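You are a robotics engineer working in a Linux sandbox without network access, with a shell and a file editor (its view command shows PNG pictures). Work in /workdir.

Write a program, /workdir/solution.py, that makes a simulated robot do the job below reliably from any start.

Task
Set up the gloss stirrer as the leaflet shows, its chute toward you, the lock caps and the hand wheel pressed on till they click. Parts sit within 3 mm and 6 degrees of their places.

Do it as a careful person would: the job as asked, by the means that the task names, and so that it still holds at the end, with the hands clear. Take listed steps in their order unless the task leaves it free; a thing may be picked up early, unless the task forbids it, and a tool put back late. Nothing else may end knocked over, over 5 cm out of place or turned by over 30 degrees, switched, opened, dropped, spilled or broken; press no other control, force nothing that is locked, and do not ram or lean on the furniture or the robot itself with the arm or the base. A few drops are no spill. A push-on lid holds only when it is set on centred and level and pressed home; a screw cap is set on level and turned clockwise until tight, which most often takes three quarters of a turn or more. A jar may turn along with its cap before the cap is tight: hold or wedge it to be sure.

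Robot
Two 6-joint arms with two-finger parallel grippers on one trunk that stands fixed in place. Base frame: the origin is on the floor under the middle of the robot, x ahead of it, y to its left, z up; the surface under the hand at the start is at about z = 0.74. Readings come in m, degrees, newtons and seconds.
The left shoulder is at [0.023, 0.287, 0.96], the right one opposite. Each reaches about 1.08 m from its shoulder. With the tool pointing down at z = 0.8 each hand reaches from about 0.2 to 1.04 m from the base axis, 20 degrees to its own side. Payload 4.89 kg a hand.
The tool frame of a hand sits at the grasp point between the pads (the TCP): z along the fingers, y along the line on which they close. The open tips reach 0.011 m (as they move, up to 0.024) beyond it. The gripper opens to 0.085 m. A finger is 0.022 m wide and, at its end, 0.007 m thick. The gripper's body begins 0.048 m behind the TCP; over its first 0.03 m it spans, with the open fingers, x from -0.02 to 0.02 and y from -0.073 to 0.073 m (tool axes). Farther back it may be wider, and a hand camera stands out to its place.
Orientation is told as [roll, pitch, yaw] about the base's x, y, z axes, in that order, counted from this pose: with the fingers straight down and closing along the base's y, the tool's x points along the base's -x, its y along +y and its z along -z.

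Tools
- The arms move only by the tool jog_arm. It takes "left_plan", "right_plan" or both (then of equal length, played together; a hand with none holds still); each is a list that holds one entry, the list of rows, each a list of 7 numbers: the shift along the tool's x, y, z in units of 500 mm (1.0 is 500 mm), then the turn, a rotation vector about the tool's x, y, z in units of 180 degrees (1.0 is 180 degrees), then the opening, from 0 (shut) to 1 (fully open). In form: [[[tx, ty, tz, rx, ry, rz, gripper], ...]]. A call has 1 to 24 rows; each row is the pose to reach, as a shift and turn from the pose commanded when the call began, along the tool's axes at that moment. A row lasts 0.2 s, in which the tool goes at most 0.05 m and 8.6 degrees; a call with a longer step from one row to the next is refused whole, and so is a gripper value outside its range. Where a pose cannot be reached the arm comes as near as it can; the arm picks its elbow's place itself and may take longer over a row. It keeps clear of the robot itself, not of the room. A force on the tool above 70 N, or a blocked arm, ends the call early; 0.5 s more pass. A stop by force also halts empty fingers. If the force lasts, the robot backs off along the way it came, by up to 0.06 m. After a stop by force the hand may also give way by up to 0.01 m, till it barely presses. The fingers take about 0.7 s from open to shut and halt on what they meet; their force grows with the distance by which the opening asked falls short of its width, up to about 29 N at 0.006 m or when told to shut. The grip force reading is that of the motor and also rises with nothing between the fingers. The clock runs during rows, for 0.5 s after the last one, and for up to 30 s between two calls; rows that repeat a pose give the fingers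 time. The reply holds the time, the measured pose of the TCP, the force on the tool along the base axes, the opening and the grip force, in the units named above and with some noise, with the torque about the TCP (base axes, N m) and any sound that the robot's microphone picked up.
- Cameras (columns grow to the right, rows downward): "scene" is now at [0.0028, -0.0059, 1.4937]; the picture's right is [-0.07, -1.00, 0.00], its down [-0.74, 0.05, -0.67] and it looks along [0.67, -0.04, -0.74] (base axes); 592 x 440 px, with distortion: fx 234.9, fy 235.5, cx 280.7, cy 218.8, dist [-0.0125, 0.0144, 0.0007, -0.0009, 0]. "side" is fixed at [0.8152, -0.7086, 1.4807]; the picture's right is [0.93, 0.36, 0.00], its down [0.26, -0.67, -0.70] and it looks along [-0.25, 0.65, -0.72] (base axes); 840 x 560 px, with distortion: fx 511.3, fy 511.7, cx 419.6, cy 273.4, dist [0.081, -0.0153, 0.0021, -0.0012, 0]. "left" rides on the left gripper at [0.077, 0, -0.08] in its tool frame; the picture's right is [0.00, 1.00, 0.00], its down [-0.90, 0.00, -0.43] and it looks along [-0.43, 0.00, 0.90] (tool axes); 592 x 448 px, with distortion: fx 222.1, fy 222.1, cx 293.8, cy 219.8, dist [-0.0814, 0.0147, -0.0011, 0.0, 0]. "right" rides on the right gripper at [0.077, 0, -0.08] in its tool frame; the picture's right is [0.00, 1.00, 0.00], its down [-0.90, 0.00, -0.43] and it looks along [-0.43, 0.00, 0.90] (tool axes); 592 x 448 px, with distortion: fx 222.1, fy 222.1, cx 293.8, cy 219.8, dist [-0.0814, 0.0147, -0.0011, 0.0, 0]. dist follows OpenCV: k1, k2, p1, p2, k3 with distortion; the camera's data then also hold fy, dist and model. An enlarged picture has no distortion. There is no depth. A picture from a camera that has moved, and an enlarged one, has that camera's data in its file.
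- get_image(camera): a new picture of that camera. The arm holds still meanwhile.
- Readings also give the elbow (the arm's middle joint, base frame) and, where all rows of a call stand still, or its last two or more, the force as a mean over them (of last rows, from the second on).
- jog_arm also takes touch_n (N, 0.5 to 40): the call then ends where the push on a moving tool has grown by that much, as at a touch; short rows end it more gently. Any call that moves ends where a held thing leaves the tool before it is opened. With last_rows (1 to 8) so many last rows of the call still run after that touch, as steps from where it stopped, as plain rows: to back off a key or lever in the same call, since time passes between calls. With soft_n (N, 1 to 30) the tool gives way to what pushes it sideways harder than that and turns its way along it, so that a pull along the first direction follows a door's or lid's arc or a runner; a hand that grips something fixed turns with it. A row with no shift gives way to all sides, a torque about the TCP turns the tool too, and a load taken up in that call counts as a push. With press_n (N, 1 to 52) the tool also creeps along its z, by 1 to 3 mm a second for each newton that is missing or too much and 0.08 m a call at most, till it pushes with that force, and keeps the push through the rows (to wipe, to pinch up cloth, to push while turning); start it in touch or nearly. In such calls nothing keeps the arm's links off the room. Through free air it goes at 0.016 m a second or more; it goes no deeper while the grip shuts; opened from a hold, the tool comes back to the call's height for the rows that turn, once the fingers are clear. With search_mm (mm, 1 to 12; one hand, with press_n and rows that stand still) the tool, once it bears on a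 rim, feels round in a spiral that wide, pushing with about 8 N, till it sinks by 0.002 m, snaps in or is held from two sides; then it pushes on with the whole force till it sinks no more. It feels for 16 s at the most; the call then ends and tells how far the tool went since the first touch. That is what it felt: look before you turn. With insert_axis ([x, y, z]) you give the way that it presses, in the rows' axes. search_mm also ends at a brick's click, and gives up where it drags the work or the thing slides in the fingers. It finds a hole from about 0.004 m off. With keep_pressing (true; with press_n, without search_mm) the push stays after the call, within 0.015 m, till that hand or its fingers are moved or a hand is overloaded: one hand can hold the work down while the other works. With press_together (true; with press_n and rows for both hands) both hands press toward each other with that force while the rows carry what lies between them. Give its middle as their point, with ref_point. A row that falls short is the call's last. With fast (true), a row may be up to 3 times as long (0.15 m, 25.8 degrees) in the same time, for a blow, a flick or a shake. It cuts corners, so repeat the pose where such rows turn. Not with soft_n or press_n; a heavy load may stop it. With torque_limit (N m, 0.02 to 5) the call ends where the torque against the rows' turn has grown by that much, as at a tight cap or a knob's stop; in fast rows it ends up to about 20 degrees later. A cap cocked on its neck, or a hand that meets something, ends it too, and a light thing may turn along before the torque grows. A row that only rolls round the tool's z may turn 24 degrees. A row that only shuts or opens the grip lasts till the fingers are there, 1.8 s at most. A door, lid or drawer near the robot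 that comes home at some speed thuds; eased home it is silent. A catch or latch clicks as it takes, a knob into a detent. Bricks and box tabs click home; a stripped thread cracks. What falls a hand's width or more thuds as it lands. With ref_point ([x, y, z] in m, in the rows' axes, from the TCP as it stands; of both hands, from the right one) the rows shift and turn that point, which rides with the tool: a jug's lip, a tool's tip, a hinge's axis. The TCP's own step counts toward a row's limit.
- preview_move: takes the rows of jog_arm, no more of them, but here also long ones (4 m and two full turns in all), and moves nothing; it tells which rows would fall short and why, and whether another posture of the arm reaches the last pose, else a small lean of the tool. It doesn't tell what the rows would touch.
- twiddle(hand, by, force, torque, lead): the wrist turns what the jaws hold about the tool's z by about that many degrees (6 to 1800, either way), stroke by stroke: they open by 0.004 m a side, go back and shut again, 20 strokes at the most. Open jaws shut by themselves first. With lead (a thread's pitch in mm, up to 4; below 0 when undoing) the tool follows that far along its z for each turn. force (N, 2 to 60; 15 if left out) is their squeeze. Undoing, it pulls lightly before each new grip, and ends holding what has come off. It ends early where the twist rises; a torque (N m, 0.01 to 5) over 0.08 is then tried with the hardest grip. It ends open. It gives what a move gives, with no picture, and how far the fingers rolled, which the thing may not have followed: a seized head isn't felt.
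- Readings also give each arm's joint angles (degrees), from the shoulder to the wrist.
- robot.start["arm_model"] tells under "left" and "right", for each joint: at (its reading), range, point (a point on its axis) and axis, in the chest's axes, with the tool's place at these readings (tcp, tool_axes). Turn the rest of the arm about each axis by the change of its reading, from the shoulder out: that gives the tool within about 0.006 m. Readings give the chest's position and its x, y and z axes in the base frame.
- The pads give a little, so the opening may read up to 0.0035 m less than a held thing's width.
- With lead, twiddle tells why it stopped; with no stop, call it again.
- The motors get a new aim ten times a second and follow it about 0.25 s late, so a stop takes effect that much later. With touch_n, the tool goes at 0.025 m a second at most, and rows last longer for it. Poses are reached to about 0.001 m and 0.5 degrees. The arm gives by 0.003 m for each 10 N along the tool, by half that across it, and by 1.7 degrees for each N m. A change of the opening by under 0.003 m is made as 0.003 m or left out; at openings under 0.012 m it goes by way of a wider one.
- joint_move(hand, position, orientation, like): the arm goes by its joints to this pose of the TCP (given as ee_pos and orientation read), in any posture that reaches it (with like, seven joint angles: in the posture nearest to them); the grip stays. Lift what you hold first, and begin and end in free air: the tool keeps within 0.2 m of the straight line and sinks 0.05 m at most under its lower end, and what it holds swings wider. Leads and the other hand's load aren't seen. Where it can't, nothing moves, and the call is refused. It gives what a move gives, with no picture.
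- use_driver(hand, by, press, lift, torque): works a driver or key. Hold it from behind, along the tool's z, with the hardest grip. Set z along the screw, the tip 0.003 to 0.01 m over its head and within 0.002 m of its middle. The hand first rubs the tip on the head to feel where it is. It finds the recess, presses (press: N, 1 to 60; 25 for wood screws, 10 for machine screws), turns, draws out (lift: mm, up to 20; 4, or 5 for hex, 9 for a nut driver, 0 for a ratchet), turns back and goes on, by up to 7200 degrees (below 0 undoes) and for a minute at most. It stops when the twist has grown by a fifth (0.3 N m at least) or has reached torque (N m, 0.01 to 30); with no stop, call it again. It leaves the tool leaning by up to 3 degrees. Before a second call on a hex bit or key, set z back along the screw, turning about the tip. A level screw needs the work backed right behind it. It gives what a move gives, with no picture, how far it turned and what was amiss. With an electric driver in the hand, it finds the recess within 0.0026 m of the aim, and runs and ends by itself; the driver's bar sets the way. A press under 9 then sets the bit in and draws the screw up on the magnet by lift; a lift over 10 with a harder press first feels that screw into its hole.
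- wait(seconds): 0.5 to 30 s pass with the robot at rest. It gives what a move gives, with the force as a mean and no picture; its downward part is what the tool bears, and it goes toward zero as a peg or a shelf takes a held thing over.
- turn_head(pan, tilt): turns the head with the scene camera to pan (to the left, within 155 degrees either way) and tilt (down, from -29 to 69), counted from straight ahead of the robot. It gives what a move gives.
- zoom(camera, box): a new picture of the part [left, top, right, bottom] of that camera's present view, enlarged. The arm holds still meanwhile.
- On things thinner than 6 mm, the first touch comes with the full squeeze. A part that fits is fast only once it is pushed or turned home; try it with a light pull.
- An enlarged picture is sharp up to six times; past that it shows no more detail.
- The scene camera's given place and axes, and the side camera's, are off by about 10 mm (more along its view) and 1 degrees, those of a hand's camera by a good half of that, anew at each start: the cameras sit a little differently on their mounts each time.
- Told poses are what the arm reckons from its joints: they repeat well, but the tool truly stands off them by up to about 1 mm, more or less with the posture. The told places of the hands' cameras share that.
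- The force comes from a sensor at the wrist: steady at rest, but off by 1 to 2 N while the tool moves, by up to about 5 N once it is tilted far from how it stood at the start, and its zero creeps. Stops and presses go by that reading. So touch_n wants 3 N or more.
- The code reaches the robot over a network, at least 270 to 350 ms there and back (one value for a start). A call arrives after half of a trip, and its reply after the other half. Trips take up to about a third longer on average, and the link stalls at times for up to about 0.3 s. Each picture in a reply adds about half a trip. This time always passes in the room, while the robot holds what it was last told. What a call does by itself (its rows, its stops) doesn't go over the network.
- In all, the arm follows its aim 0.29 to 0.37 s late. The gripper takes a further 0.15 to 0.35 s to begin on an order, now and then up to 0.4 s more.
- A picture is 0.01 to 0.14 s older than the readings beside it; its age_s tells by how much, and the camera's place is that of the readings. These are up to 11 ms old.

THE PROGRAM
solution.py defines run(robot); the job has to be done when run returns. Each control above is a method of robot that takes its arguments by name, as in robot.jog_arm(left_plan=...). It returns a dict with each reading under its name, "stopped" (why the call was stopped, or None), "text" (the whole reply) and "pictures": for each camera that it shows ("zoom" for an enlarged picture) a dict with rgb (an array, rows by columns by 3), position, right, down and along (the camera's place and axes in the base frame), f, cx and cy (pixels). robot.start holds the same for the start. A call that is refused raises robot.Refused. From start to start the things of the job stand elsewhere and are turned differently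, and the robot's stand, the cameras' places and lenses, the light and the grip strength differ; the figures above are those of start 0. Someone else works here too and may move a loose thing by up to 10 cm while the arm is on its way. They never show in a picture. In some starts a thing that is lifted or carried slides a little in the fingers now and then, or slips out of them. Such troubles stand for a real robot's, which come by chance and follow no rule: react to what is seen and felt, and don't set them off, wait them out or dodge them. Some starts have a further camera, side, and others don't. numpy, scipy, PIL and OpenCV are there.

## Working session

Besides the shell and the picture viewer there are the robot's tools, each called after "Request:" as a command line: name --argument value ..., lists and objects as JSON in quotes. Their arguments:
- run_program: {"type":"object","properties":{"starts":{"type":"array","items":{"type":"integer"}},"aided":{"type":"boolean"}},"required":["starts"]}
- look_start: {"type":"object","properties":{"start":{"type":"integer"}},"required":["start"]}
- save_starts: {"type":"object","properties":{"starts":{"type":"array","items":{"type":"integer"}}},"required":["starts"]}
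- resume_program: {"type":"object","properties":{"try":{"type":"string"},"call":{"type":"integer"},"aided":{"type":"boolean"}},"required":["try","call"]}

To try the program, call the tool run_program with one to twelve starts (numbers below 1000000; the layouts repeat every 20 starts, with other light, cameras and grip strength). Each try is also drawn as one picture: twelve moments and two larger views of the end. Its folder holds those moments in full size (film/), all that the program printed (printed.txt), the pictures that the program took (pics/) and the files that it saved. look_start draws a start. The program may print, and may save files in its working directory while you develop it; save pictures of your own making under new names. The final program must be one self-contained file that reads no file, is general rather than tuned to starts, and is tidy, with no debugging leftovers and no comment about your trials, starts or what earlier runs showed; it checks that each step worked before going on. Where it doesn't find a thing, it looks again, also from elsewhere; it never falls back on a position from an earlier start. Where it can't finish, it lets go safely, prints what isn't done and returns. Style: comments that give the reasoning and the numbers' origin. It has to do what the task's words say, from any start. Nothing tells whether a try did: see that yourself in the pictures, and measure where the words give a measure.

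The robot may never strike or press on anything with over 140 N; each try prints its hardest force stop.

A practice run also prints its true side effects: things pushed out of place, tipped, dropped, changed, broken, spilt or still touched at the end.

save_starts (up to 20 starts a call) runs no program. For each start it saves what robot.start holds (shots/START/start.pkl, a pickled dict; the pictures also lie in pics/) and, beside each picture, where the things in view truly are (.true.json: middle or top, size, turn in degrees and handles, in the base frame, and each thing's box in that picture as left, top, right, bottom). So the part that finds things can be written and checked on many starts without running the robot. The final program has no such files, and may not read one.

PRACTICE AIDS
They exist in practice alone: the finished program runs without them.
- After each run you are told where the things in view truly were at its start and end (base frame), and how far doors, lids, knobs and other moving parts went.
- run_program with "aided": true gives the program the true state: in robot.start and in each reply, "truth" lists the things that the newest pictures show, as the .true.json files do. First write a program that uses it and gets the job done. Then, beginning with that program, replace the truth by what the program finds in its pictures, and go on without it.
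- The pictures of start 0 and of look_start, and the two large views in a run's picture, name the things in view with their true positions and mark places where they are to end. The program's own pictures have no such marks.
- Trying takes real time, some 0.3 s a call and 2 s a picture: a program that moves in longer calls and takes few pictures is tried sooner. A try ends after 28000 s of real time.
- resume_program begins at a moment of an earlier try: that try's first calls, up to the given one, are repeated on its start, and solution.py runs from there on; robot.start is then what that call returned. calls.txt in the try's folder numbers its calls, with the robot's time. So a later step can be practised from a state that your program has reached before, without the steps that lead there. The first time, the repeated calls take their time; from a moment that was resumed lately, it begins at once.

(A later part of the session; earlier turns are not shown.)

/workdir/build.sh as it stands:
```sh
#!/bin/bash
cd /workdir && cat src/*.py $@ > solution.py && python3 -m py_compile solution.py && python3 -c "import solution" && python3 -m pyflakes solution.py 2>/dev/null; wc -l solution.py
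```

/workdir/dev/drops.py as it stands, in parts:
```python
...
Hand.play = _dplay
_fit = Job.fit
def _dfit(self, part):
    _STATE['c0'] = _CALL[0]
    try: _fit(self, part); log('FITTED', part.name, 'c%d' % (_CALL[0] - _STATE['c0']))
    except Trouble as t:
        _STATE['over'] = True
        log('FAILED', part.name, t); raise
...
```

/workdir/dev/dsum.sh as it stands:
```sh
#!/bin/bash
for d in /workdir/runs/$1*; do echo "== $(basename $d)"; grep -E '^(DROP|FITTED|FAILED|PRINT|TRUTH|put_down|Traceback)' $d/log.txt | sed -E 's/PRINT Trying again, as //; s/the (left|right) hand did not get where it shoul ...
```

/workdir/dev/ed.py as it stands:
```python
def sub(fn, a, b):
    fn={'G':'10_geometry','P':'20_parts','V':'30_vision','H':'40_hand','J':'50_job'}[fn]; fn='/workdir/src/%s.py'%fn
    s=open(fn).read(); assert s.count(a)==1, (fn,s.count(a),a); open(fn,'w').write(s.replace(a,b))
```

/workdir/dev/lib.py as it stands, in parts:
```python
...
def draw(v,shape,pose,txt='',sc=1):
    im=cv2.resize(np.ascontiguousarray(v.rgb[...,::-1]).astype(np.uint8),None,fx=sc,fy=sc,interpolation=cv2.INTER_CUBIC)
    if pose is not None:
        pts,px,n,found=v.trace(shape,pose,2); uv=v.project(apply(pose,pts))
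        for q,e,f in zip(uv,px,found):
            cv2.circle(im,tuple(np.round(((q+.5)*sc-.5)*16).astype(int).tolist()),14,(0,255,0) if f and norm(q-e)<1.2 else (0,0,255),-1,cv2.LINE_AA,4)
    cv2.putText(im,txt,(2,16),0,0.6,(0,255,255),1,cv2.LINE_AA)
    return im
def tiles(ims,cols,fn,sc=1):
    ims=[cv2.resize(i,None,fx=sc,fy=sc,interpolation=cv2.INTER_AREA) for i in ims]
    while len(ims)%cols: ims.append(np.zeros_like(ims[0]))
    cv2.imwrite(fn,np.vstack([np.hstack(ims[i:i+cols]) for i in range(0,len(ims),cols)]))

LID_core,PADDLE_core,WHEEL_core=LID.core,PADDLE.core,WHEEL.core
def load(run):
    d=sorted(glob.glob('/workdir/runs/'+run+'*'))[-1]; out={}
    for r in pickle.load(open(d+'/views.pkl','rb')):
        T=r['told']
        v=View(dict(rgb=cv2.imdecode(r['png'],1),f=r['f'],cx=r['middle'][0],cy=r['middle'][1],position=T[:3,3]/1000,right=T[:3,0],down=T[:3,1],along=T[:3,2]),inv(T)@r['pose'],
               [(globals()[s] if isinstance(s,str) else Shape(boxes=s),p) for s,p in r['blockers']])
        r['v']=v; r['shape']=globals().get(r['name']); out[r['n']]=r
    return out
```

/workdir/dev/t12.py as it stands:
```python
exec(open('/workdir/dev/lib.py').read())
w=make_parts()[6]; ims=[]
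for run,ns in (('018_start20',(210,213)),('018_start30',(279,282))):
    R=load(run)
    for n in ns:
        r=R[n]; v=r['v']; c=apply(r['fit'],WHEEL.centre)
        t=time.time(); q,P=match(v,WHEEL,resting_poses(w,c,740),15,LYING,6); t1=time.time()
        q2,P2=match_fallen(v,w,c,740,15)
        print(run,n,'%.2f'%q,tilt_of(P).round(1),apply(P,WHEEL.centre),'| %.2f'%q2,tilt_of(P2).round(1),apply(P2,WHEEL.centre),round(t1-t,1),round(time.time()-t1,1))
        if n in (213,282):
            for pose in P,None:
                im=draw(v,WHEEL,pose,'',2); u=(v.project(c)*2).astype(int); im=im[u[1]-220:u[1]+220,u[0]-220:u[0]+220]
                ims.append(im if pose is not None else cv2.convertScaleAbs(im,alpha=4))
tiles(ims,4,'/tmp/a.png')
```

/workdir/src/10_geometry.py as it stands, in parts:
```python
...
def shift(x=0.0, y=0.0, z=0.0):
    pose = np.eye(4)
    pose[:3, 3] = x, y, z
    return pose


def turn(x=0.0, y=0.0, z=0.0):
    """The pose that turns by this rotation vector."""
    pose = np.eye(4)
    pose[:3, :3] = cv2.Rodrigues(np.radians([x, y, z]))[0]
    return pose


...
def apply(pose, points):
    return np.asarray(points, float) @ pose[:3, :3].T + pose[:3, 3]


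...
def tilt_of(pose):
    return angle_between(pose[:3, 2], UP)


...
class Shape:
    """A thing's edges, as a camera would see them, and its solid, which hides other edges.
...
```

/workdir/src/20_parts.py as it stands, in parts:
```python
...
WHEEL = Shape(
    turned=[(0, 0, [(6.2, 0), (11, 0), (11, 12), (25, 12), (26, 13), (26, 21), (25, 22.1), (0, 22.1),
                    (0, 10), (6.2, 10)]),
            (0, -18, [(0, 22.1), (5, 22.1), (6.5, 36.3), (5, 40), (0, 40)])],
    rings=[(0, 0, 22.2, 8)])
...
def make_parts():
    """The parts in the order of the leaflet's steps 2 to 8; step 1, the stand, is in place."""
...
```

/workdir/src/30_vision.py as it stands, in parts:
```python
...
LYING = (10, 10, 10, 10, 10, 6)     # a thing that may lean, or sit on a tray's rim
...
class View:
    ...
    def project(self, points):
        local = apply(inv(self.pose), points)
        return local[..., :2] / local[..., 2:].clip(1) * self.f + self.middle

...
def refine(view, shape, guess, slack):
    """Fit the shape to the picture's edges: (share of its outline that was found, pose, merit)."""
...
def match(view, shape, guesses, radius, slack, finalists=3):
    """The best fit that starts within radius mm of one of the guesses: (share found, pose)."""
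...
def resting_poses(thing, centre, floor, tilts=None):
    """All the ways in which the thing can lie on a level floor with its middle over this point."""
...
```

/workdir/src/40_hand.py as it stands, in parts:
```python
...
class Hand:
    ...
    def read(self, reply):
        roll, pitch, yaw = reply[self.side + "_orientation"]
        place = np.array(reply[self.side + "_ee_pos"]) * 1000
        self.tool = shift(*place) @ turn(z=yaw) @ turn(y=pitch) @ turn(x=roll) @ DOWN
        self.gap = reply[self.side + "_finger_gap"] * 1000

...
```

View /tmp/a.png

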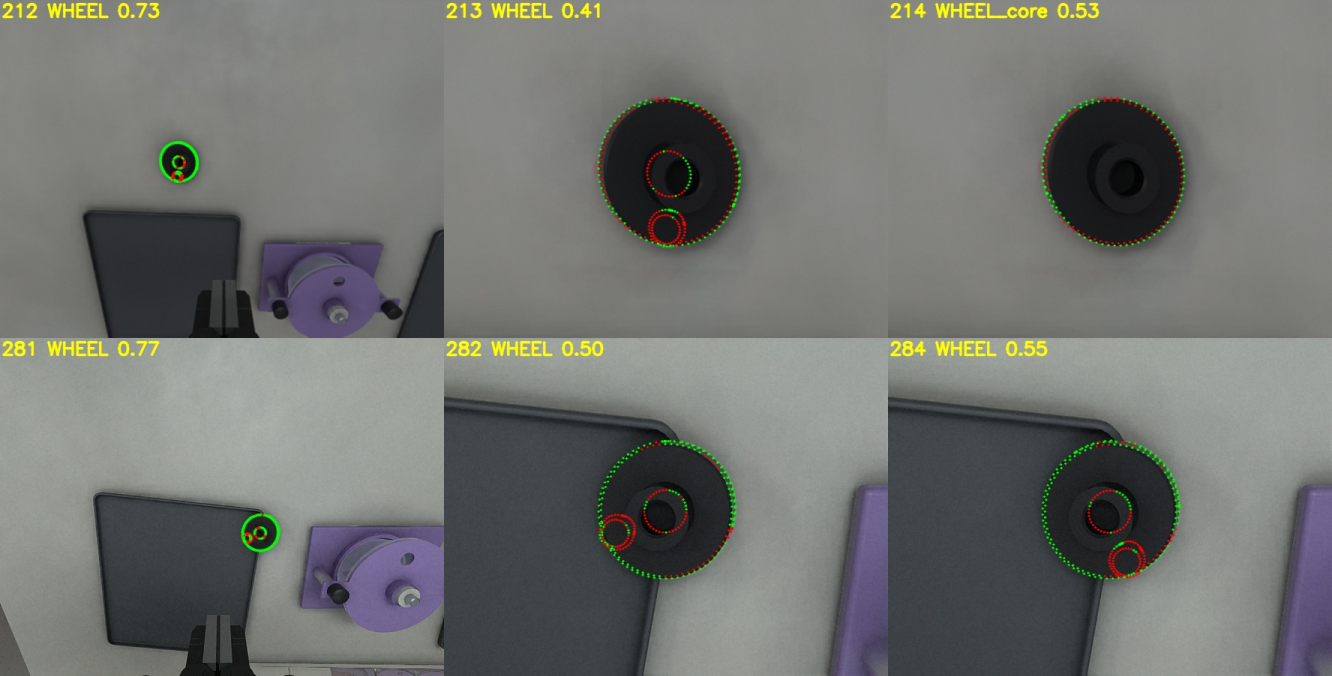

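```bash
cd /workdir && sed -i 's/^def load(run):/def load(run,ns=None):/; s/^        T=r\[.told.\]$/        if ns is not None and r["n"] not in ns: continue\n        T=r["told"]/' dev/lib.py && sed -i 's/R=load(run)/R=load(run,ns)/' dev/t12.py && python3 dev/t12.py
```

```text
018_start20 210 0.79 158.2 [ 490.86 -271.06  750.58] | 0.81 157.3 [ 490.64 -271.09  751.97] 0.9 6.0
018_start20 213 0.45 157.7 [ 491.13 -271.04  750.05] | 0.46 24.8 [ 491.   -268.38  756.77] 1.0 6.4
018_start30 279 0.87 162.7 [524.11 -66.71 756.63] | 0.87 162.9 [522.93 -67.38 760.92] 1.1 6.9
018_start30 282 0.56 163.8 [525.64 -65.71 753.29] | 0.54 13.1 [524.72 -66.9  758.86] 1.2 7.3
```

View /tmp/a.png

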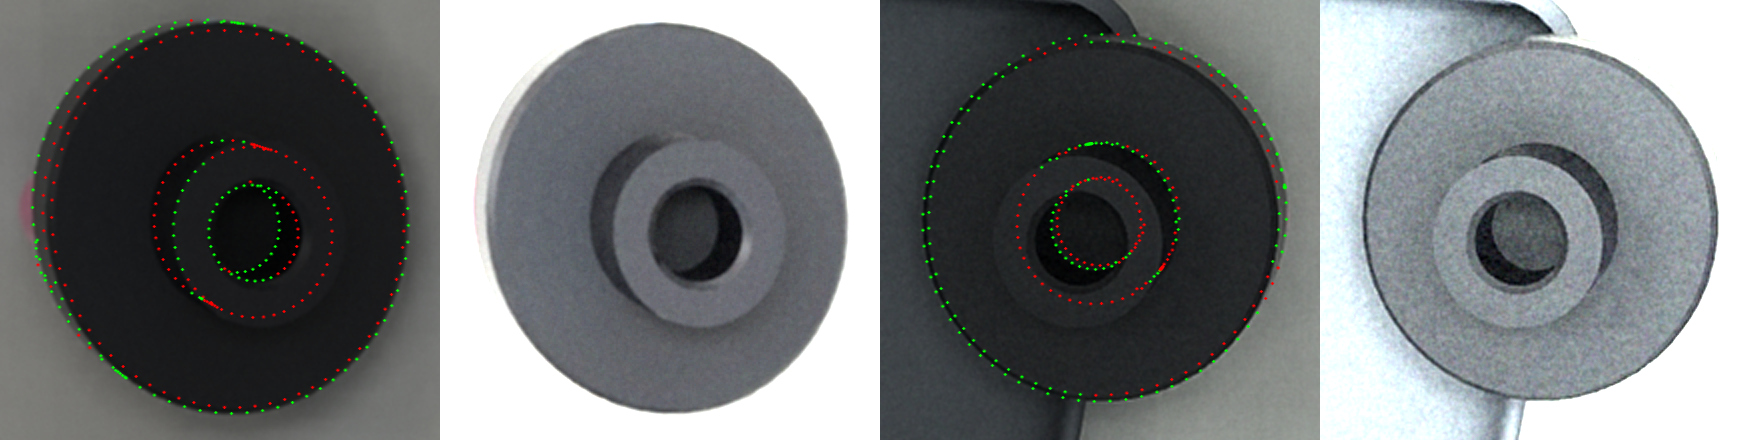

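```bash
cd /workdir && cat > dev/t13.py <<'E'
exec(open('/workdir/dev/lib.py').read())
w=make_parts()[6]
def mk(p):
    hr,hh,br,bc,bd,dc,dz=p
    return Shape(turned=[(0, 0, [(br+bc, 0), (hr, 0), (hr, hh), (26-dc, hh), (26, hh+dz), (26, 21), (25, 22.1), (0, 22.1),(0, bd), (br, bd),(br,bc)]),
            (0, -18, [(0, 22.1), (5, 22.1), (6.5, 36.3), (5, 40), (0, 40)])], rings=[(0, 0, 22.2, 8)])
V=[]
for run,ns in (('018_start20',(213,)),('018_start30',(282,))):
    R=load(run,ns)
    for n in ns:
        r=R[n]; v=r['v']; c=apply(r['fit'],WHEEL.centre); V.append([v,match(v,WHEEL,resting_poses(w,c,740),15,LYING,6)[1]])
def score(p,wide=False):
    S=mk(p); out=[]
    for v,P in V:
        c=shift(*apply(P,[0,0,17]))
        st=[c@turn(a,b,0)@inv(c)@P for a in (-4,0,4) for b in (-4,0,4)] if wide else [P]
        out.append(max((refine(v,S,s,LYING) for s in st),key=lambda f:f[0]))
    return sum(o[0] for o in out),out
p=np.array([12,12,6.2,1,10,1,1.]); best,out=score(p,True)
for it in range(4):
    for k,o in enumerate(out): V[k][1]=o[1]
    for i in range(7):
        for d in (-2,-1,-.5,-.25,.25,.5,1,2):
            q=p.copy(); q[i]+=d
            if q.min()<0.4: continue
            s,o=score(q)
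            if s>best: best,out,p=s,o,q
    best,out=score(p,True); print(p,[(round(o[0],2),tilt_of(o[1]).round(1),apply(o[1],[0,0,20])) for o in out])
ims=[]
for (v,_),o in zip(V,out):
    v.rgb=np.clip(v.rgb*3,0,255); im=draw(v,mk(p),o[1],'',2); u=(v.project(apply(o[1],[0,0,17]))*2).astype(int); ims.append(im[u[1]-220:u[1]+220,u[0]-220:u[0]+220])
tiles(ims,2,'/tmp/a.png')
E
python3 dev/t13.py
```

```text
[12.   12.    6.2   1.   11.75  2.    1.  ] [(0.89, 154.8, array([ 490.95, -270.89,  751.72])), (0.92, 160.2, array([525.4 , -65.48, 753.01]))]
[12.   13.    6.2   1.   11.75  2.    1.  ] [(0.88, 155.6, array([ 491.03, -270.57,  751.84])), (0.93, 160.6, array([525.52, -65.72, 753.29]))]
[12.   13.    6.2   1.   11.75  2.    1.  ] [(0.9, 155.6, array([ 491.05, -270.6 ,  751.68])), (0.93, 160.6, array([525.53, -65.71, 753.27]))]
[12.   12.75  6.2   1.   11.75  2.    1.  ] [(0.91, 155.3, array([ 491.  , -270.68,  751.76])), (0.92, 160.5, array([525.48, -65.66, 753.24]))]
```

View /tmp/a.png

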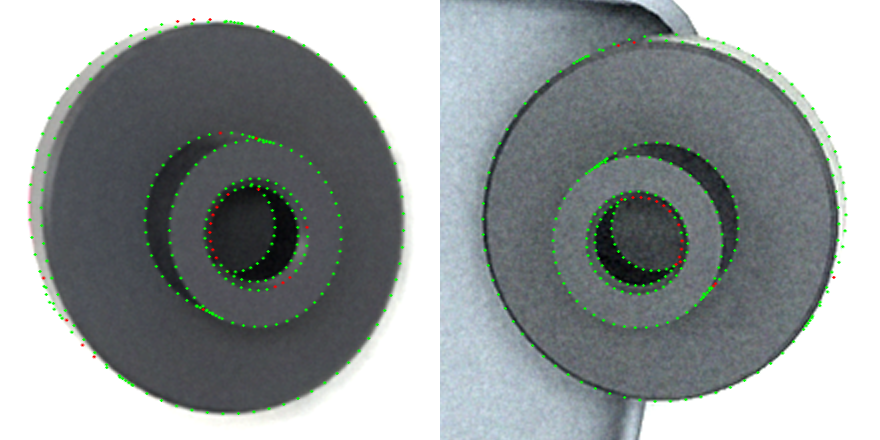

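```bash
cd /workdir && python3 - <<'E'
exec(open('dev/ed.py').read())
sub('P','''    turned=[(0, 0, [(6.2, 0), (11, 0), (11, 12), (25, 12), (26, 13), (26, 21), (25, 22.1), (0, 22.1),
                    (0, 10), (6.2, 10)]),
''','''    turned=[(0, 0, [(7.2, 0), (12, 0), (12, 12.3), (24, 12.3), (26, 13.3), (26, 21), (25, 22.1), (0, 22.1),
                    (0, 11.7), (6.2, 11.7), (6.2, 1)]),
''')
E
python3 dev/t12.py; cat > dev/t14.py <<'E'
import sys
exec(open('/workdir/dev/lib.py').read())
name=sys.argv[1]
for run in sys.argv[2:]:
    out=[]
    for n,r in load(run).items():
        if r['name']==name and r['q']>0.44:
            q,P,_=refine(r['v'],r['shape'],r['fit'],r['slack']); d=(P-r['fit'])[:3,3]
            out.append('%.2f>%.2f(%.1f,%.1f)'%(r['q'],q,norm(d[:2]),d[2]))
    print(run,*out)
E
python3 dev/t14.py WHEEL 016_start37 016_start38 016_start40 016_start52; python3 dev/t14.py BOWL 016_start37 016_start38 013_start31 012_start22
```

```text
018_start20 210 0.85 155.8 [ 491.14 -271.71  747.29] | 0.84 155.8 [ 491.25 -271.88  746.14] 1.0 5.4
018_start20 213 0.89 154.9 [ 490.95 -270.81  751.79] | 0.88 154.9 [ 490.95 -270.81  751.84] 0.8 5.6
018_start30 279 0.92 161.8 [524.94 -66.16 752.87] | 0.93 161.9 [524.88 -66.19 753.01] 1.1 6.5
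018_start30 282 0.91 160.3 [525.45 -65.54 753.07] | 0.92 160.3 [525.43 -65.55 753.11] 1.0 6.4
016_start37 0.77>0.77(0.4,1.6) 0.86>0.86(0.0,0.0) 0.78>0.77(0.4,1.5) 0.86>0.86(0.1,0.1) 0.88>0.88(0.1,0.1) 0.83>0.81(0.2,0.1) 0.79>0.78(0.1,0.1) 0.87>0.87(0.1,0.1)
016_start38 0.88>0.87(0.1,0.2) 0.84>0.84(0.0,-0.0) 0.86>0.85(0.1,0.1) 0.80>0.79(0.2,0.1) 0.83>0.84(0.2,0.1) 0.85>0.84(0.1,0.1)
016_start40 0.91>0.90(0.2,0.3) 0.88>0.87(0.0,0.1) 0.79>0.79(0.1,0.1) 0.84>0.84(0.1,0.1) 0.83>0.81(0.1,0.1) 0.88>0.87(0.1,0.1)
016_start52 0.85>0.86(0.1,-0.1) 0.84>0.84(0.1,0.2) 0.85>0.85(0.1,0.0) 0.91>0.92(0.1,0.1) 0.93>0.93(0.1,0.1) 0.86>0.86(0.1,0.1)
016_start37 0.75>0.76(0.0,0.0) 0.77>0.77(0.0,0.0) 0.82>0.82(0.0,-0.0) 0.65>0.64(0.1,0.0) 0.67>0.67(0.0,-0.0) 0.78>0.78(0.0,-0.0)
016_start38 0.76>0.76(0.0,0.0) 0.77>0.77(0.0,0.0) 0.81>0.81(0.0,-0.0) 0.67>0.68(0.0,0.0) 0.77>0.76(0.0,0.0) 0.79>0.79(0.0,0.0)
013_start31 0.74>0.75(0.3,-0.4) 0.80>0.79(0.0,0.0) 0.90>0.90(0.0,0.0) 0.47>0.56(0.8,-0.9) 0.50>0.52(0.1,-0.5) 0.88>0.88(0.0,-0.0)
012_start22 0.74>0.74(0.0,0.1) 0.74>0.74(0.0,-0.0) 0.72>0.72(0.0,-0.0) 0.51>0.51(0.0,0.0) 0.55>0.55(0.0,0.0) 0.70>0.70(0.0,-0.0)
```

```bash
cd /workdir && sed -i "s/^_fit = Job.fit/_fit = Job.fit\n_ov = Job.overlook\ndef _dov(self, *a):\n    _STATE['looks'] = _STATE.get('looks', 0) + (len(a) > 2)\n    if _STATE['looks'] > 8 and not _STATE.get('over'): raise DeadEnd('look budget')\n    return _ov(self, *a)\nJob.overlook = _dov/; s/    _STATE\['c0'\] = _CALL\[0\]/    _STATE['c0'] = _CALL[0]; _STATE['looks'] = 0/" dev/drops.py && ./build.sh dev/hook.py dev/drops.py
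```

```text
1515 solution.py
```

Request:
run_program --starts '[20,30,67,61,64,69]' --aided true

```text
start 20: the program ran to its end; ended at 1058 s after 241 calls; force stops 0; side effects: none; picture: runs/020_start20/film.png
truly, at the start (base frame, m): stirrer bowl middle [0.774, 0.276, 0.777], turned -88.0 degrees; stirring paddle middle [0.641, 0.231, 0.795], turned -88.0 degrees; stirrer lid middle [0.755, -0.309, 0.757], turned -92.0 degrees; shaft bushing middle [0.627, -0.326, 0.754], turned -92.0 degrees; glitter chute middle [0.601, 0.313, 0.759], turned 93.0 degrees; lock cap middle [0.602, -0.39, 0.754], turned -92.0 degrees; lock cap middle [0.654, -0.391, 0.754], turned -92.0 degrees; hand wheel middle [0.511, -0.21, 0.76], turned 57.0 degrees; stirrer lid tray middle [0.703, -0.308, 0.746], turned -92.0 degrees; stirrer stand middle [0.688, -0.04, 0.789], turned -90.0 degrees; bowl tray middle [0.724, 0.274, 0.751], turned -88.0 degrees
truly, at the end (base frame, m): stirrer bowl middle [0.688, -0.04, 0.787], turned -69.0 degrees; stirring paddle middle [0.688, -0.039, 0.809], turned -89.0 degrees; stirrer lid middle [0.688, -0.04, 0.827], turned -90.0 degrees; shaft bushing middle [0.627, -0.326, 0.754], turned -92.0 degrees; glitter chute middle [0.6, 0.313, 0.759], turned 93.0 degrees; lock cap middle [0.602, -0.39, 0.754], turned -92.0 degrees; lock cap middle [0.654, -0.391, 0.754], turned -92.0 degrees; hand wheel middle [0.511, -0.21, 0.76], turned 57.0 degrees; dishtowel middle [0.724, 0.576, 0.759], its own corners [[0.697, 0.661, 0.743], [0.618, 0.503, 0.743], [0.812, 0.485, 0.743], [0.76, 0.712, 0.743]], 31% lying open; stirrer lid tray middle [0.703, -0.308, 0.746], turned -92.0 degrees

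start 30: the program ran to its end; ended at 1227 s after 459 calls; force stops 0; side effects: none; picture: runs/020_start30/film.png
truly, at the start (base frame, m): stirrer bowl middle [0.647, 0.391, 0.777], turned -83.0 degrees; stirring paddle middle [0.518, 0.334, 0.795], turned -83.0 degrees; stirrer lid middle [0.666, -0.205, 0.757], turned -96.0 degrees; shaft bushing middle [0.538, -0.211, 0.754], turned -96.0 degrees; glitter chute middle [0.521, 0.515, 0.755], turned -33.0 degrees; lock cap middle [0.508, -0.273, 0.754], turned -96.0 degrees; lock cap middle [0.56, -0.279, 0.754], turned -96.0 degrees; hand wheel middle [0.503, -0.126, 0.764], turned -113.0 degrees; stirrer lid tray middle [0.615, -0.199, 0.746], turned -96.0 degrees; bowl tray middle [0.597, 0.385, 0.751], turned -83.0 degrees; stirrer stand middle [0.588, 0.11, 0.789], turned -90.0 degrees; dishtowel middle [0.624, 0.726, 0.759], its own corners [[0.597, 0.811, 0.743], [0.518, 0.653, 0.743], [0.712, 0.635, 0.743], [0.66, 0.862, 0.743]], 31% lying open
truly, at the end (base frame, m): stirrer bowl middle [0.588, 0.111, 0.787], turned -81.0 degrees; stirring paddle middle [0.588, 0.111, 0.809], turned -91.0 degrees; stirrer lid middle [0.588, 0.111, 0.827], turned -90.0 degrees; shaft bushing middle [0.588, 0.111, 0.838], turned 55.0 degrees; glitter chute middle [0.545, 0.111, 0.832], turned -25.0 degrees; lock cap middle [0.588, 0.193, 0.835], turned -103.0 degrees; lock cap middle [0.588, 0.027, 0.835], turned -72.0 degrees; hand wheel middle [0.588, 0.111, 0.869], turned -88.0 degrees; bowl tray middle [0.597, 0.385, 0.751], turned -83.0 degrees; stirrer lid tray middle [0.615, -0.199, 0.746], turned -96.0 degrees; dishtowel middle [0.624, 0.726, 0.759], its own corners [[0.597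, 0.811, 0.743], [0.518, 0.653, 0.743], [0.712, 0.635, 0.743], [0.66, 0.862, 0.743]], 31% lying open

start 67: the program ran to its end; ended at 1019 s after 331 calls; force stops 0; side effects: none; picture: runs/020_start67/film.png
truly, at the start (base frame, m): stirrer bowl middle [0.769, 0.219, 0.777], turned -84.0 degrees; stirring paddle middle [0.639, 0.165, 0.795], turned -84.0 degrees; stirrer lid middle [0.811, -0.322, 0.757], turned -91.0 degrees; shaft bushing middle [0.683, -0.34, 0.754], turned -91.0 degrees; glitter chute middle [0.701, 0.352, 0.753], turned -111.0 degrees; lock cap middle [0.659, -0.405, 0.754], turned -91.0 degrees; lock cap middle [0.711, -0.406, 0.754], turned -91.0 degrees; hand wheel middle [0.536, -0.14, 0.76], turned 29.0 degrees; stirrer lid tray middle [0.759, -0.321, 0.746], turned -91.0 degrees; bowl tray middle [0.719, 0.214, 0.751], turned -84.0 degrees; stirrer stand middle [0.738, -0.04, 0.789], turned -90.0 degrees
truly, at the end (base frame, m): stirrer bowl middle [0.739, -0.04, 0.787], turned 1.0 degrees; stirring paddle middle [0.739, -0.04, 0.809], turned 90.0 degrees; stirrer lid middle [0.738, -0.04, 0.827], turned -90.0 degrees; shaft bushing middle [0.683, -0.34, 0.754], turned -91.0 degrees; glitter chute middle [0.701, 0.352, 0.753], turned -111.0 degrees; lock cap middle [0.738, 0.043, 0.835], turned -92.0 degrees; lock cap middle [0.792, -0.032, 0.835], turned -92.0 degrees; hand wheel middle [0.536, -0.14, 0.76], turned 29.0 degrees

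start 61: the program ran to its end; ended at 1155 s after 392 calls; force stops 0; side effects: none; picture: runs/020_start61/film.png
truly, at the start (base frame, m): stirrer bowl middle [0.666, 0.318, 0.777], turned -91.0 degrees; stirring paddle middle [0.531, 0.281, 0.795], turned -91.0 degrees; stirrer lid middle [0.715, -0.217, 0.757], turned -89.0 degrees; shaft bushing middle [0.589, -0.239, 0.754], turned -89.0 degrees; glitter chute middle [0.569, 0.467, 0.755], turned -16.0 degrees; lock cap middle [0.567, -0.304, 0.754], turned -89.0 degrees; lock cap middle [0.619, -0.303, 0.754], turned -89.0 degrees; hand wheel middle [0.443, -0.109, 0.76], turned 102.0 degrees; bowl tray middle [0.616, 0.319, 0.751], turned -91.0 degrees; stirrer stand middle [0.638, 0.06, 0.789], turned -90.0 degrees; stirrer lid tray middle [0.663, -0.218, 0.746], turned -89.0 degrees
truly, at the end (base frame, m): stirrer bowl middle [0.639, 0.061, 0.787], turned -155.0 degrees; stirring paddle middle [0.639, 0.061, 0.809], turned -90.0 degrees; stirrer lid middle [0.638, 0.06, 0.827], turned -90.0 degrees; shaft bushing middle [0.639, 0.061, 0.838], turned -44.0 degrees; glitter chute middle [0.595, 0.061, 0.832], turned -45.0 degrees; lock cap middle [0.638, -0.023, 0.835], turned -83.0 degrees; lock cap middle [0.638, 0.143, 0.835], turned -73.0 degrees; hand wheel middle [0.639, 0.061, 0.869], turned -90.0 degrees; bowl tray middle [0.616, 0.319, 0.751], turned -91.0 degrees; dishtowel middle [0.674, 0.676, 0.759], its own corners [[0.647, 0.761, 0.743], [0.568, 0.603, 0.743], [0.762, 0.585, 0.743], [0.71, 0.812, 0.743]], 31% lying open; stirrer lid tray middle [0.663, -0.217, 0.746], turned -89.0 degrees

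start 64: the program ran to its end; ended at 1261 s after 431 calls; force stops 0; side effects: none; picture: runs/020_start64/film.png
truly, at the start (base frame, m): stirrer bowl middle [0.724, 0.3, 0.777], turned -87.0 degrees; stirring paddle middle [0.591, 0.254, 0.795], turned -87.0 degrees; stirrer lid middle [0.704, -0.262, 0.757], turned -89.0 degrees; shaft bushing middle [0.578, -0.283, 0.754], turned -89.0 degrees; glitter chute middle [0.699, 0.19, 0.759], turned -26.0 degrees; lock cap middle [0.555, -0.349, 0.754], turned -89.0 degrees; lock cap middle [0.607, -0.348, 0.754], turned -89.0 degrees; hand wheel middle [0.436, -0.194, 0.76], turned 117.0 degrees; stirrer lid tray middle [0.652, -0.263, 0.746], turned -89.0 degrees; stirrer stand middle [0.638, 0.01, 0.789], turned -90.0 degrees; bowl tray middle [0.674, 0.297, 0.751], turned -87.0 degrees
truly, at the end (base frame, m): stirrer bowl middle [0.638, 0.011, 0.787], turned -118.0 degrees; stirring paddle middle [0.638, 0.011, 0.809], turned -90.0 degrees; stirrer lid middle [0.638, 0.01, 0.827], turned -90.0 degrees; shaft bushing middle [0.638, 0.011, 0.838], turned -89.0 degrees; glitter chute middle [0.594, 0.01, 0.832], turned -18.0 degrees; lock cap middle [0.638, -0.073, 0.835], turned -98.0 degrees; lock cap middle [0.638, 0.093, 0.835], turned -131.0 degrees; hand wheel middle [0.638, 0.011, 0.869], turned -88.0 degrees; dishtowel middle [0.674, 0.626, 0.759], its own corners [[0.647, 0.711, 0.743], [0.568, 0.553, 0.743], [0.762, 0.535, 0.743], [0.71, 0.762, 0.743]], 31% lying open; bowl tray middle [0.674, 0.297, 0.751], turned -87.0 degrees; stirrer lid tray middle [0.652, -0.262, 0.746], turned -89.0 degrees

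start 69: the program ran to its end; ended at 976 s after 193 calls; force stops 0; side effects: none; picture: runs/020_start69/film.png
truly, at the start (base frame, m): stirrer bowl middle [0.719, 0.293, 0.777], turned -84.0 degrees; stirring paddle middle [0.589, 0.239, 0.795], turned -84.0 degrees; stirrer lid middle [0.76, -0.26, 0.757], turned -90.0 degrees; shaft bushing middle [0.633, -0.28, 0.754], turned -90.0 degrees; glitter chute middle [0.702, 0.398, 0.757], turned 177.0 degrees; lock cap middle [0.61, -0.345, 0.754], turned -90.0 degrees; lock cap middle [0.662, -0.345, 0.754], turned -90.0 degrees; hand wheel middle [0.486, -0.144, 0.76], turned 58.0 degrees; stirrer lid tray middle [0.708, -0.26, 0.746], turned -90.0 degrees; bowl tray middle [0.67, 0.288, 0.751], turned -84.0 degrees; stirrer stand middle [0.688, 0.01, 0.789], turned -90.0 degrees; dishtowel middle [0.724, 0.626, 0.759], its own corners [[0.697, 0.711, 0.743], [0.617, 0.553, 0.743], [0.812, 0.535, 0.743], [0.76, 0.762, 0.743]], 31% lying open
truly, at the end (base frame, m): stirrer bowl middle [0.687, 0.011, 0.787], turned -78.0 degrees; stirring paddle middle [0.687, 0.011, 0.809], turned 90.0 degrees; stirrer lid middle [0.686, 0.011, 0.827], turned -90.0 degrees; shaft bushing middle [0.633, -0.28, 0.754], turned -90.0 degrees; glitter chute middle [0.702, 0.398, 0.757], turned 177.0 degrees; lock cap middle [0.61, -0.345, 0.754], turned -90.0 degrees; lock cap middle [0.662, -0.345, 0.754], turned -90.0 degrees; hand wheel middle [0.486, -0.144, 0.76], turned 58.0 degrees; bowl tray middle [0.67, 0.288, 0.751], turned -84.0 degrees; dishtowel middle [0.724, 0.626, 0.759], its own corners [[0.697, 0.711, 0.743], [0.617, 0.553, 0.743], [0.812, 0.535, 0.743], [0.76, 0.762, 0.743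]], 31% lying open
```

```bash
cd /workdir && dev/dsum.sh 020 330
```

```text
== 020_start20
DROP bowl [772 138 864.];@[773 185 782.] tilt 6;the fingers met something on the way down to the bowl.;@[743 250 777.] tilt 0;FITTED bowl c50
DROP paddle [642 225 857.];@[708 224 753.] tilt 90;put_down c113;@[709 225 808.] tilt 91;@[739 299 753.] tilt 90;put_down c145;@[738 299 804.] tilt 90;@[736 235 753.] tilt 90;put_down c169;@[735 223 808.] tilt 90;@[738 284 795.] tilt 0;FITTED paddle c109
DROP lid [688 -39 879.];@[688 -40 827.] tilt 0;FAILED lid look budget;PRINT Giving up, as look budget.;PRINT Not fitted: lid, left lock cap, right lock cap, bushing, hand wheel, chute.;

== 020_start30
DROP bowl [656 208 865.];@[653 283 783.] tilt 8;FITTED bowl c34
DROP paddle [523 325 857.];@[518 334 795.] tilt 0;FITTED paddle c34
DROP lid [664 75 879.];@[719 86 758.] tilt 4;FITTED lid c43
DROP left lock cap [627 18 879.];@[ 508 -273 754.] tilt 0;@[703 229 750.] tilt 180;the fingers missed the left lock cap.;@[ 603 -298 754.] tilt 0;FITTED left lock cap c63;@[588 193 835.] tilt 0;put_down c233;@[703 221 792.] tilt 180;@[610 389 755.] tilt 90
DROP right lock cap [608 397 764.];!stopped in row 4 (left hand): the held thing left the tool;@[611 390 755.] tilt 90;put_down c271;@[611 372 794.] tilt 90;@[610 352 754.] tilt 0;FITTED right lock cap c85
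DROP bushing [595 111 880.];@[705 100 752.] tilt 70;put_down c327;@[706 101 793.] tilt 71;@[ 623 -202 754.] tilt 0;FITTED bushing c56
DROP hand wheel [ 502 -126 803.];@[435 -86 753.] tilt 155;put_down c371;@[435 -86 809.] tilt 155;@[ 617 -198 769.] tilt 90;put_down c383;@[ 618 -171 826.] tilt 90;@[ 624 -198 764.] tilt 0;FITTED hand wheel c57
DROP chute [548 397 909.];@[543 419 757.] tilt 66;put_down c433;@[542 408 807.] tilt 66;@[605 387 759.] tilt 0;FITTED chute c47;PRINT The stirrer is set up.;

== 020_start61
the fingers met something on the way down to the bowl.;@[631 278 777.] tilt 0
DROP bowl [704 97 864.];@[729 138 783.] tilt 12;FITTED bowl c54
DROP paddle [701 86 865.];@[729 194 761.] tilt 79;put_down c125;@[717 213 809.] tilt 80;@[626 320 795.] tilt 0;FITTED paddle c60
DROP lid [ 714 -182 879.];@[ 715 -203 757.] tilt 0;FITTED lid c41
DROP left lock cap [ 618 -301 773.];@[ 567 -304 754.] tilt 0;@[ 619 -301 754.] tilt 0;FITTED left lock cap c39
DROP right lock cap [ 649 -140 878.];@[ 636 -165 754.] tilt 0;@[638 143 835.] tilt 0;FITTED right lock cap c39
DROP bushing [659 -65 879.];@[ 659 -203 757.] tilt 90;put_down c293;@[ 660 -184 793.] tilt 90;@[ 669 -214 754.] tilt 0;FITTED bushing c50
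DROP hand wheel [556 25 878.];@[549 17 761.] tilt 4;FITTED hand wheel c38
DROP chute [627 245 908.];@[616 288 759.] tilt 0;FITTED chute c32;PRINT The stirrer is set up.;

== 020_start64
DROP bowl [714 25 866.];@[747 81 781.] tilt 10;FITTED bowl c39
DROP paddle [590 253 791.];@[591 253 795.] tilt 0;FITTED paddle c34
DROP lid [645 8 878.];@[738 -53 791.] tilt 42;FITTED lid c48
DROP left lock cap [683 -23 879.];@[ 555 -349 754.] tilt 0;@[671 -81 764.] tilt 0;put_down c181;@[681 -93 803.] tilt 5;@[ 659 -228 754.] tilt 0;FITTED left lock cap c52
DROP right lock cap [ 622 -230 879.];@[ 604 -265 754.] tilt 0;@[638 93 835.] tilt 0;FITTED right lock cap c38
DROP bushing [643 11 879.];@[668 8 835.] tilt 0;FITTED bushing c64
DROP hand wheel [ 507 -102 880.];@[566 -84 759.] tilt 135;put_down c336;@[565 -83 816.] tilt 135;@[ 663 -265 757.] tilt 155;put_down c351;@[ 661 -265 813.] tilt 155;@[ 657 -259 770.] tilt 90;put_down c364;@[ 656 -233 825.] tilt 90;@[ 659 -261 764.] tilt 0;FITTED hand wheel c84
DROP chute [698 191 865.];@[701 190 759.] tilt 0;FITTED chute c33;PRINT The stirrer is set up.;

== 020_start67
@[715 248 777.] tilt 0
DROP bowl [812 -42 866.];@[823 -21 791.] tilt 24;put_down c70;@[820 -14 896.] tilt 24;@[764 218 777.] tilt 0;FITTED bowl c57
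DROP paddle [785 -10 865.];@[869 19 749.] tilt 90;put_down c120;@[869 19 800.] tilt 90;@[723 173 753.] tilt 90;put_down c145;@[724 174 808.] tilt 90;@[729 237 753.] tilt 90;put_down c161;@[730 248 804.] tilt 90;@[730 225 795.] tilt 0;FITTED paddle c93
DROP lid [ 810 -323 777.];@[ 811 -323 757.] tilt 0;FITTED lid c41
DROP left lock cap [797 0 879.];@[ 659 -405 754.] tilt 0;@[792 -32 835.] tilt 0;FITTED left lock cap c40;@[738 43 835.] tilt 0;FAILED right lock cap look budget;PRINT Giving up, as look budget.;PRINT Not fitted: right lock cap, bushing, hand wheel, chute.;

== 020_start69
DROP bowl [748 113 864.];@[742 157 786.] tilt 2;FITTED bowl c36
DROP paddle [755 21 864.];@[832 40 749.] tilt 90;put_down c105;@[831 40 804.] tilt 90;@[683 278 753.] tilt 90;put_down c123;@[683 300 800.] tilt 90;@[681 255 795.] tilt 0;FITTED paddle c75
DROP lid [687 10 877.];@[686 11 827.] tilt 0;FAILED lid look budget;PRINT Giving up, as look budget.;PRINT Not fitted: lid, left lock cap, right lock cap, bushing, hand wheel, chute.;
```

```bash
cd /workdir && n=$(grep -n "DROP lid" runs/020_start69/log.txt | cut -d: -f1); sed -n "$n,\$p" runs/020_start69/log.txt | grep "LID \|overlook" | awk '$3>0.55 || /overlook/' | cut -c1-120 | head -14; echo ....; n=$(grep -n "FITTED left lock" runs/020_start67/log.txt | cut -d: -f1); sed -n "$n,\$p" runs/020_start67/log.txt | grep "CAP \|overlook\|merit" | awk '$3>0.5 || /overlook/' | cut -c1-120 | head -40
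```

```text
overlook -50 -290 c165
overlook 0.51 -0.35 0 c173
 m172 LID 0.91 [686.4  11.6 811.5] tilt 0.1 yaw 0.0 d [  3.17   0.77 -11.89] 3.2s
 m175 LID 0.9 [686.4  11.6 811.5] tilt 0.1 yaw 0.0 d [ -0.74  -1.33 -23.22] 2.9s
overlook -120 0 0 c175
 m190 LID 0.89 [686.4  11.5 811.8] tilt 0.4 yaw 0.1 d [-5.42  2.21 19.44] 2.8s
 m206 LID 0.89 [685.5  11.4 813.2] tilt 0.7 yaw 0.0 d [  9.41   0.47 -10.15] 3.5s
 m207 LID 0.89 [685.9  11.4 812.6] tilt 0.7 yaw 0.0 d [ 28.84  30.49 -10.79] 3.3s
overlook -200 -200 0 c177
 m222 LID 0.59 [706.3  21.1 810.5] tilt 34.6 yaw -175.9 d [-0.98 -0.88  1.76] 4.6s
 m234 LID 0.6 [704.9  35.2 778.4] tilt 7.5 yaw 3.1 d [-2.46 -3.62  9.16] 3.0s
overlook -120 -460 0 c181
overlook 60 -180 0 c183
 m280 LID 0.88 [686.1  10.8 812.5] tilt 0.4 yaw -0.2 d [  0.87   7.96 -10.87] 3.1s
....
overlook -50 -290 c268
 m147 CAP 0.91 [ 852.  -263.4  755.2] tilt 78.6 yaw 95.4 d [3.76 0.07 3.93] 0.2s
 m148 CAP 0.51 [ 537.6 -127.7  744.5] tilt 86.2 yaw 33.8 d [-9.54  9.69 -4.02] 0.3s
 m150 CAP 0.54 [ 554.1 -119.1  752. ] tilt 95.3 yaw -152.8 d [ 8.19 15.49  1.88] 0.3s
overlook -78.12 -364.41 0 c274
 m157 CAP 0.56 [ 682.2 -341.9  767.6] tilt 170.8 yaw -11.2 d [3.64 1.24 4.79] 0.4s
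 m158 CAP 1.0 [ 672.7 -347.   798.5] tilt 16.0 yaw -85.0 d [-9.07 -5.8  54.64] 1.0s
 m159 CAP 0.52 [ 855.8 -519.4  737.4] tilt 8.2 yaw -0.7 d [-31.84  28.24  -2.12] 0.3s
 m160 CAP 0.88 [ 861.2 -521.6  732.4] tilt 31.1 yaw -1.9 d [-31.66  26.39  -8.43] 0.7s
 m161 CAP 0.52 [ 860.4 -526.4  748.4] tilt 75.2 yaw 137.7 d [-2.89 -1.95  3.8 ] 0.4s
 m162 CAP 0.6 [ 854.6 -511.8  744.7] tilt 34.9 yaw 177.5 d [-6.94  4.33  3.46] 0.7s
 m163 CAP 0.91 [ 832.9 -493.2  738.8] tilt 11.8 yaw 0.0 d [10.95 -3.07 -0.91] 0.3s
 m164 CAP 0.62 [ 607.5 -224.6  755.3] tilt 88.1 yaw -1.2 d [-14.89 -22.47   2.44] 0.4s
 m165 CAP 0.51 [ 627.5 -227.6  762.4] tilt 105.8 yaw 174.6 d [-13.95 -24.37   6.55] 1.0s
 m166 CAP 0.9 [ 853.6 -303.9  744.8] tilt 32.4 yaw 1.3 d [-0.71 -6.44 -0.13] 0.3s
 m168 CAP 0.85 [ 850.3 -302.4  751.1] tilt 34.8 yaw -157.9 d [-3.19  0.14  5.87] 2.2s
grasp merit right 7.95 opening 36 [ 835.8 -308.7  773.8] [  8. -34.  19.]
overlook -120 0 0 c282
 m173 CAP 0.62 [852.1 -30.  751.2] tilt 6.4 yaw 0.0 d [ 5.71  1.   11.68] 2.2s
 m174 CAP 0.51 [868.8 -26.  755.2] tilt 93.9 yaw -162.4 d [ 7.52  0.11 -6.37] 0.9s
 m175 CAP 0.57 [863.8 -26.4 761. ] tilt 93.8 yaw -163.1 d [ 2.51 -0.2  11.1 ] 3.0s
 m177 CAP 0.58 [766.4  73.7 747.3] tilt 58.5 yaw -1.1 d [-1.09  8.78  3.2 ] 1.5s
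 m178 CAP 0.58 [765.7  72.5 750. ] tilt 63.5 yaw 5.3 d [0.15 0.34 1.9 ] 0.8s
 m182 CAP 0.51 [602.6  74.4 747.2] tilt 16.0 yaw 0.7 d [ 0.43 -4.24  3.38] 0.8s
 m183 CAP 0.53 [604.1  73.2 767.1] tilt 129.2 yaw -98.0 d [ -0.84 -15.22   7.7 ] 1.5s
 m186 CAP 0.84 [804.1 -31.8 826.4] tilt 85.4 yaw -175.4 d [ 4.18  0.44 -7.05] 1.0s
 m187 CAP 0.94 [794.4 -32.  821.1] tilt 0.8 yaw 0.0 d [-0.13  0.5   3.73] 0.9s
 m188 CAP 0.87 [803.6 -31.9 826.9] tilt 84.9 yaw -176.2 d [13.67  0.39 -6.48] 0.7s
 m189 CAP 0.94 [794.6 -32.  821.1] tilt 0.8 yaw -0.0 d [0.58 0.5  3.07] 1.3s
 m190 CAP 0.66 [736.9 -40.6 843.1] tilt 173.9 yaw -78.7 d [ 2.48 -0.29 -0.77] 1.1s
 m191 CAP 0.71 [729.5 -29.5 853.2] tilt 42.2 yaw -126.6 d [-8.85  5.65 26.19] 3.0s
 m192 CAP 0.77 [ 767.1 -129.6  834.5] tilt 85.6 yaw -155.8 d [1.99 7.29 1.09] 0.9s
 m193 CAP 0.9 [ 757.6 -134.9  835.9] tilt 46.6 yaw 145.2 d [-4.57  9.91  8.38] 2.8s
 m194 CAP 0.52 [ 767.5 -129.8  834.9] tilt 89.8 yaw -157.9 d [ 6.77 -2.5  -7.68] 1.1s
 m196 CAP 0.91 [804.6 -31.9 825.8] tilt 85.0 yaw -177.2 d [-5.35 -0.45 -7.59] 0.9s
 m197 CAP 0.94 [794.3 -31.9 821.3] tilt 0.7 yaw 0.0 d [-0.72  0.4   4.42] 1.1s
overlook -200 -200 0 c292
 m198 CAP 0.66 [ 680.8 -341.3  765.8] tilt 156.2 yaw -65.3 d [-3.12  2.47  3.71] 0.4s
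 m199 CAP 0.73 [ 678.  -339.3  771. ] tilt 147.2 yaw -34.7 d [-5.14  3.38  9.63] 0.9s
 m203 CAP 0.68 [ 518.9 -158.3  750.7] tilt 107.0 yaw -137.7 d [-26.21 -23.69  -1.41] 0.8s
```

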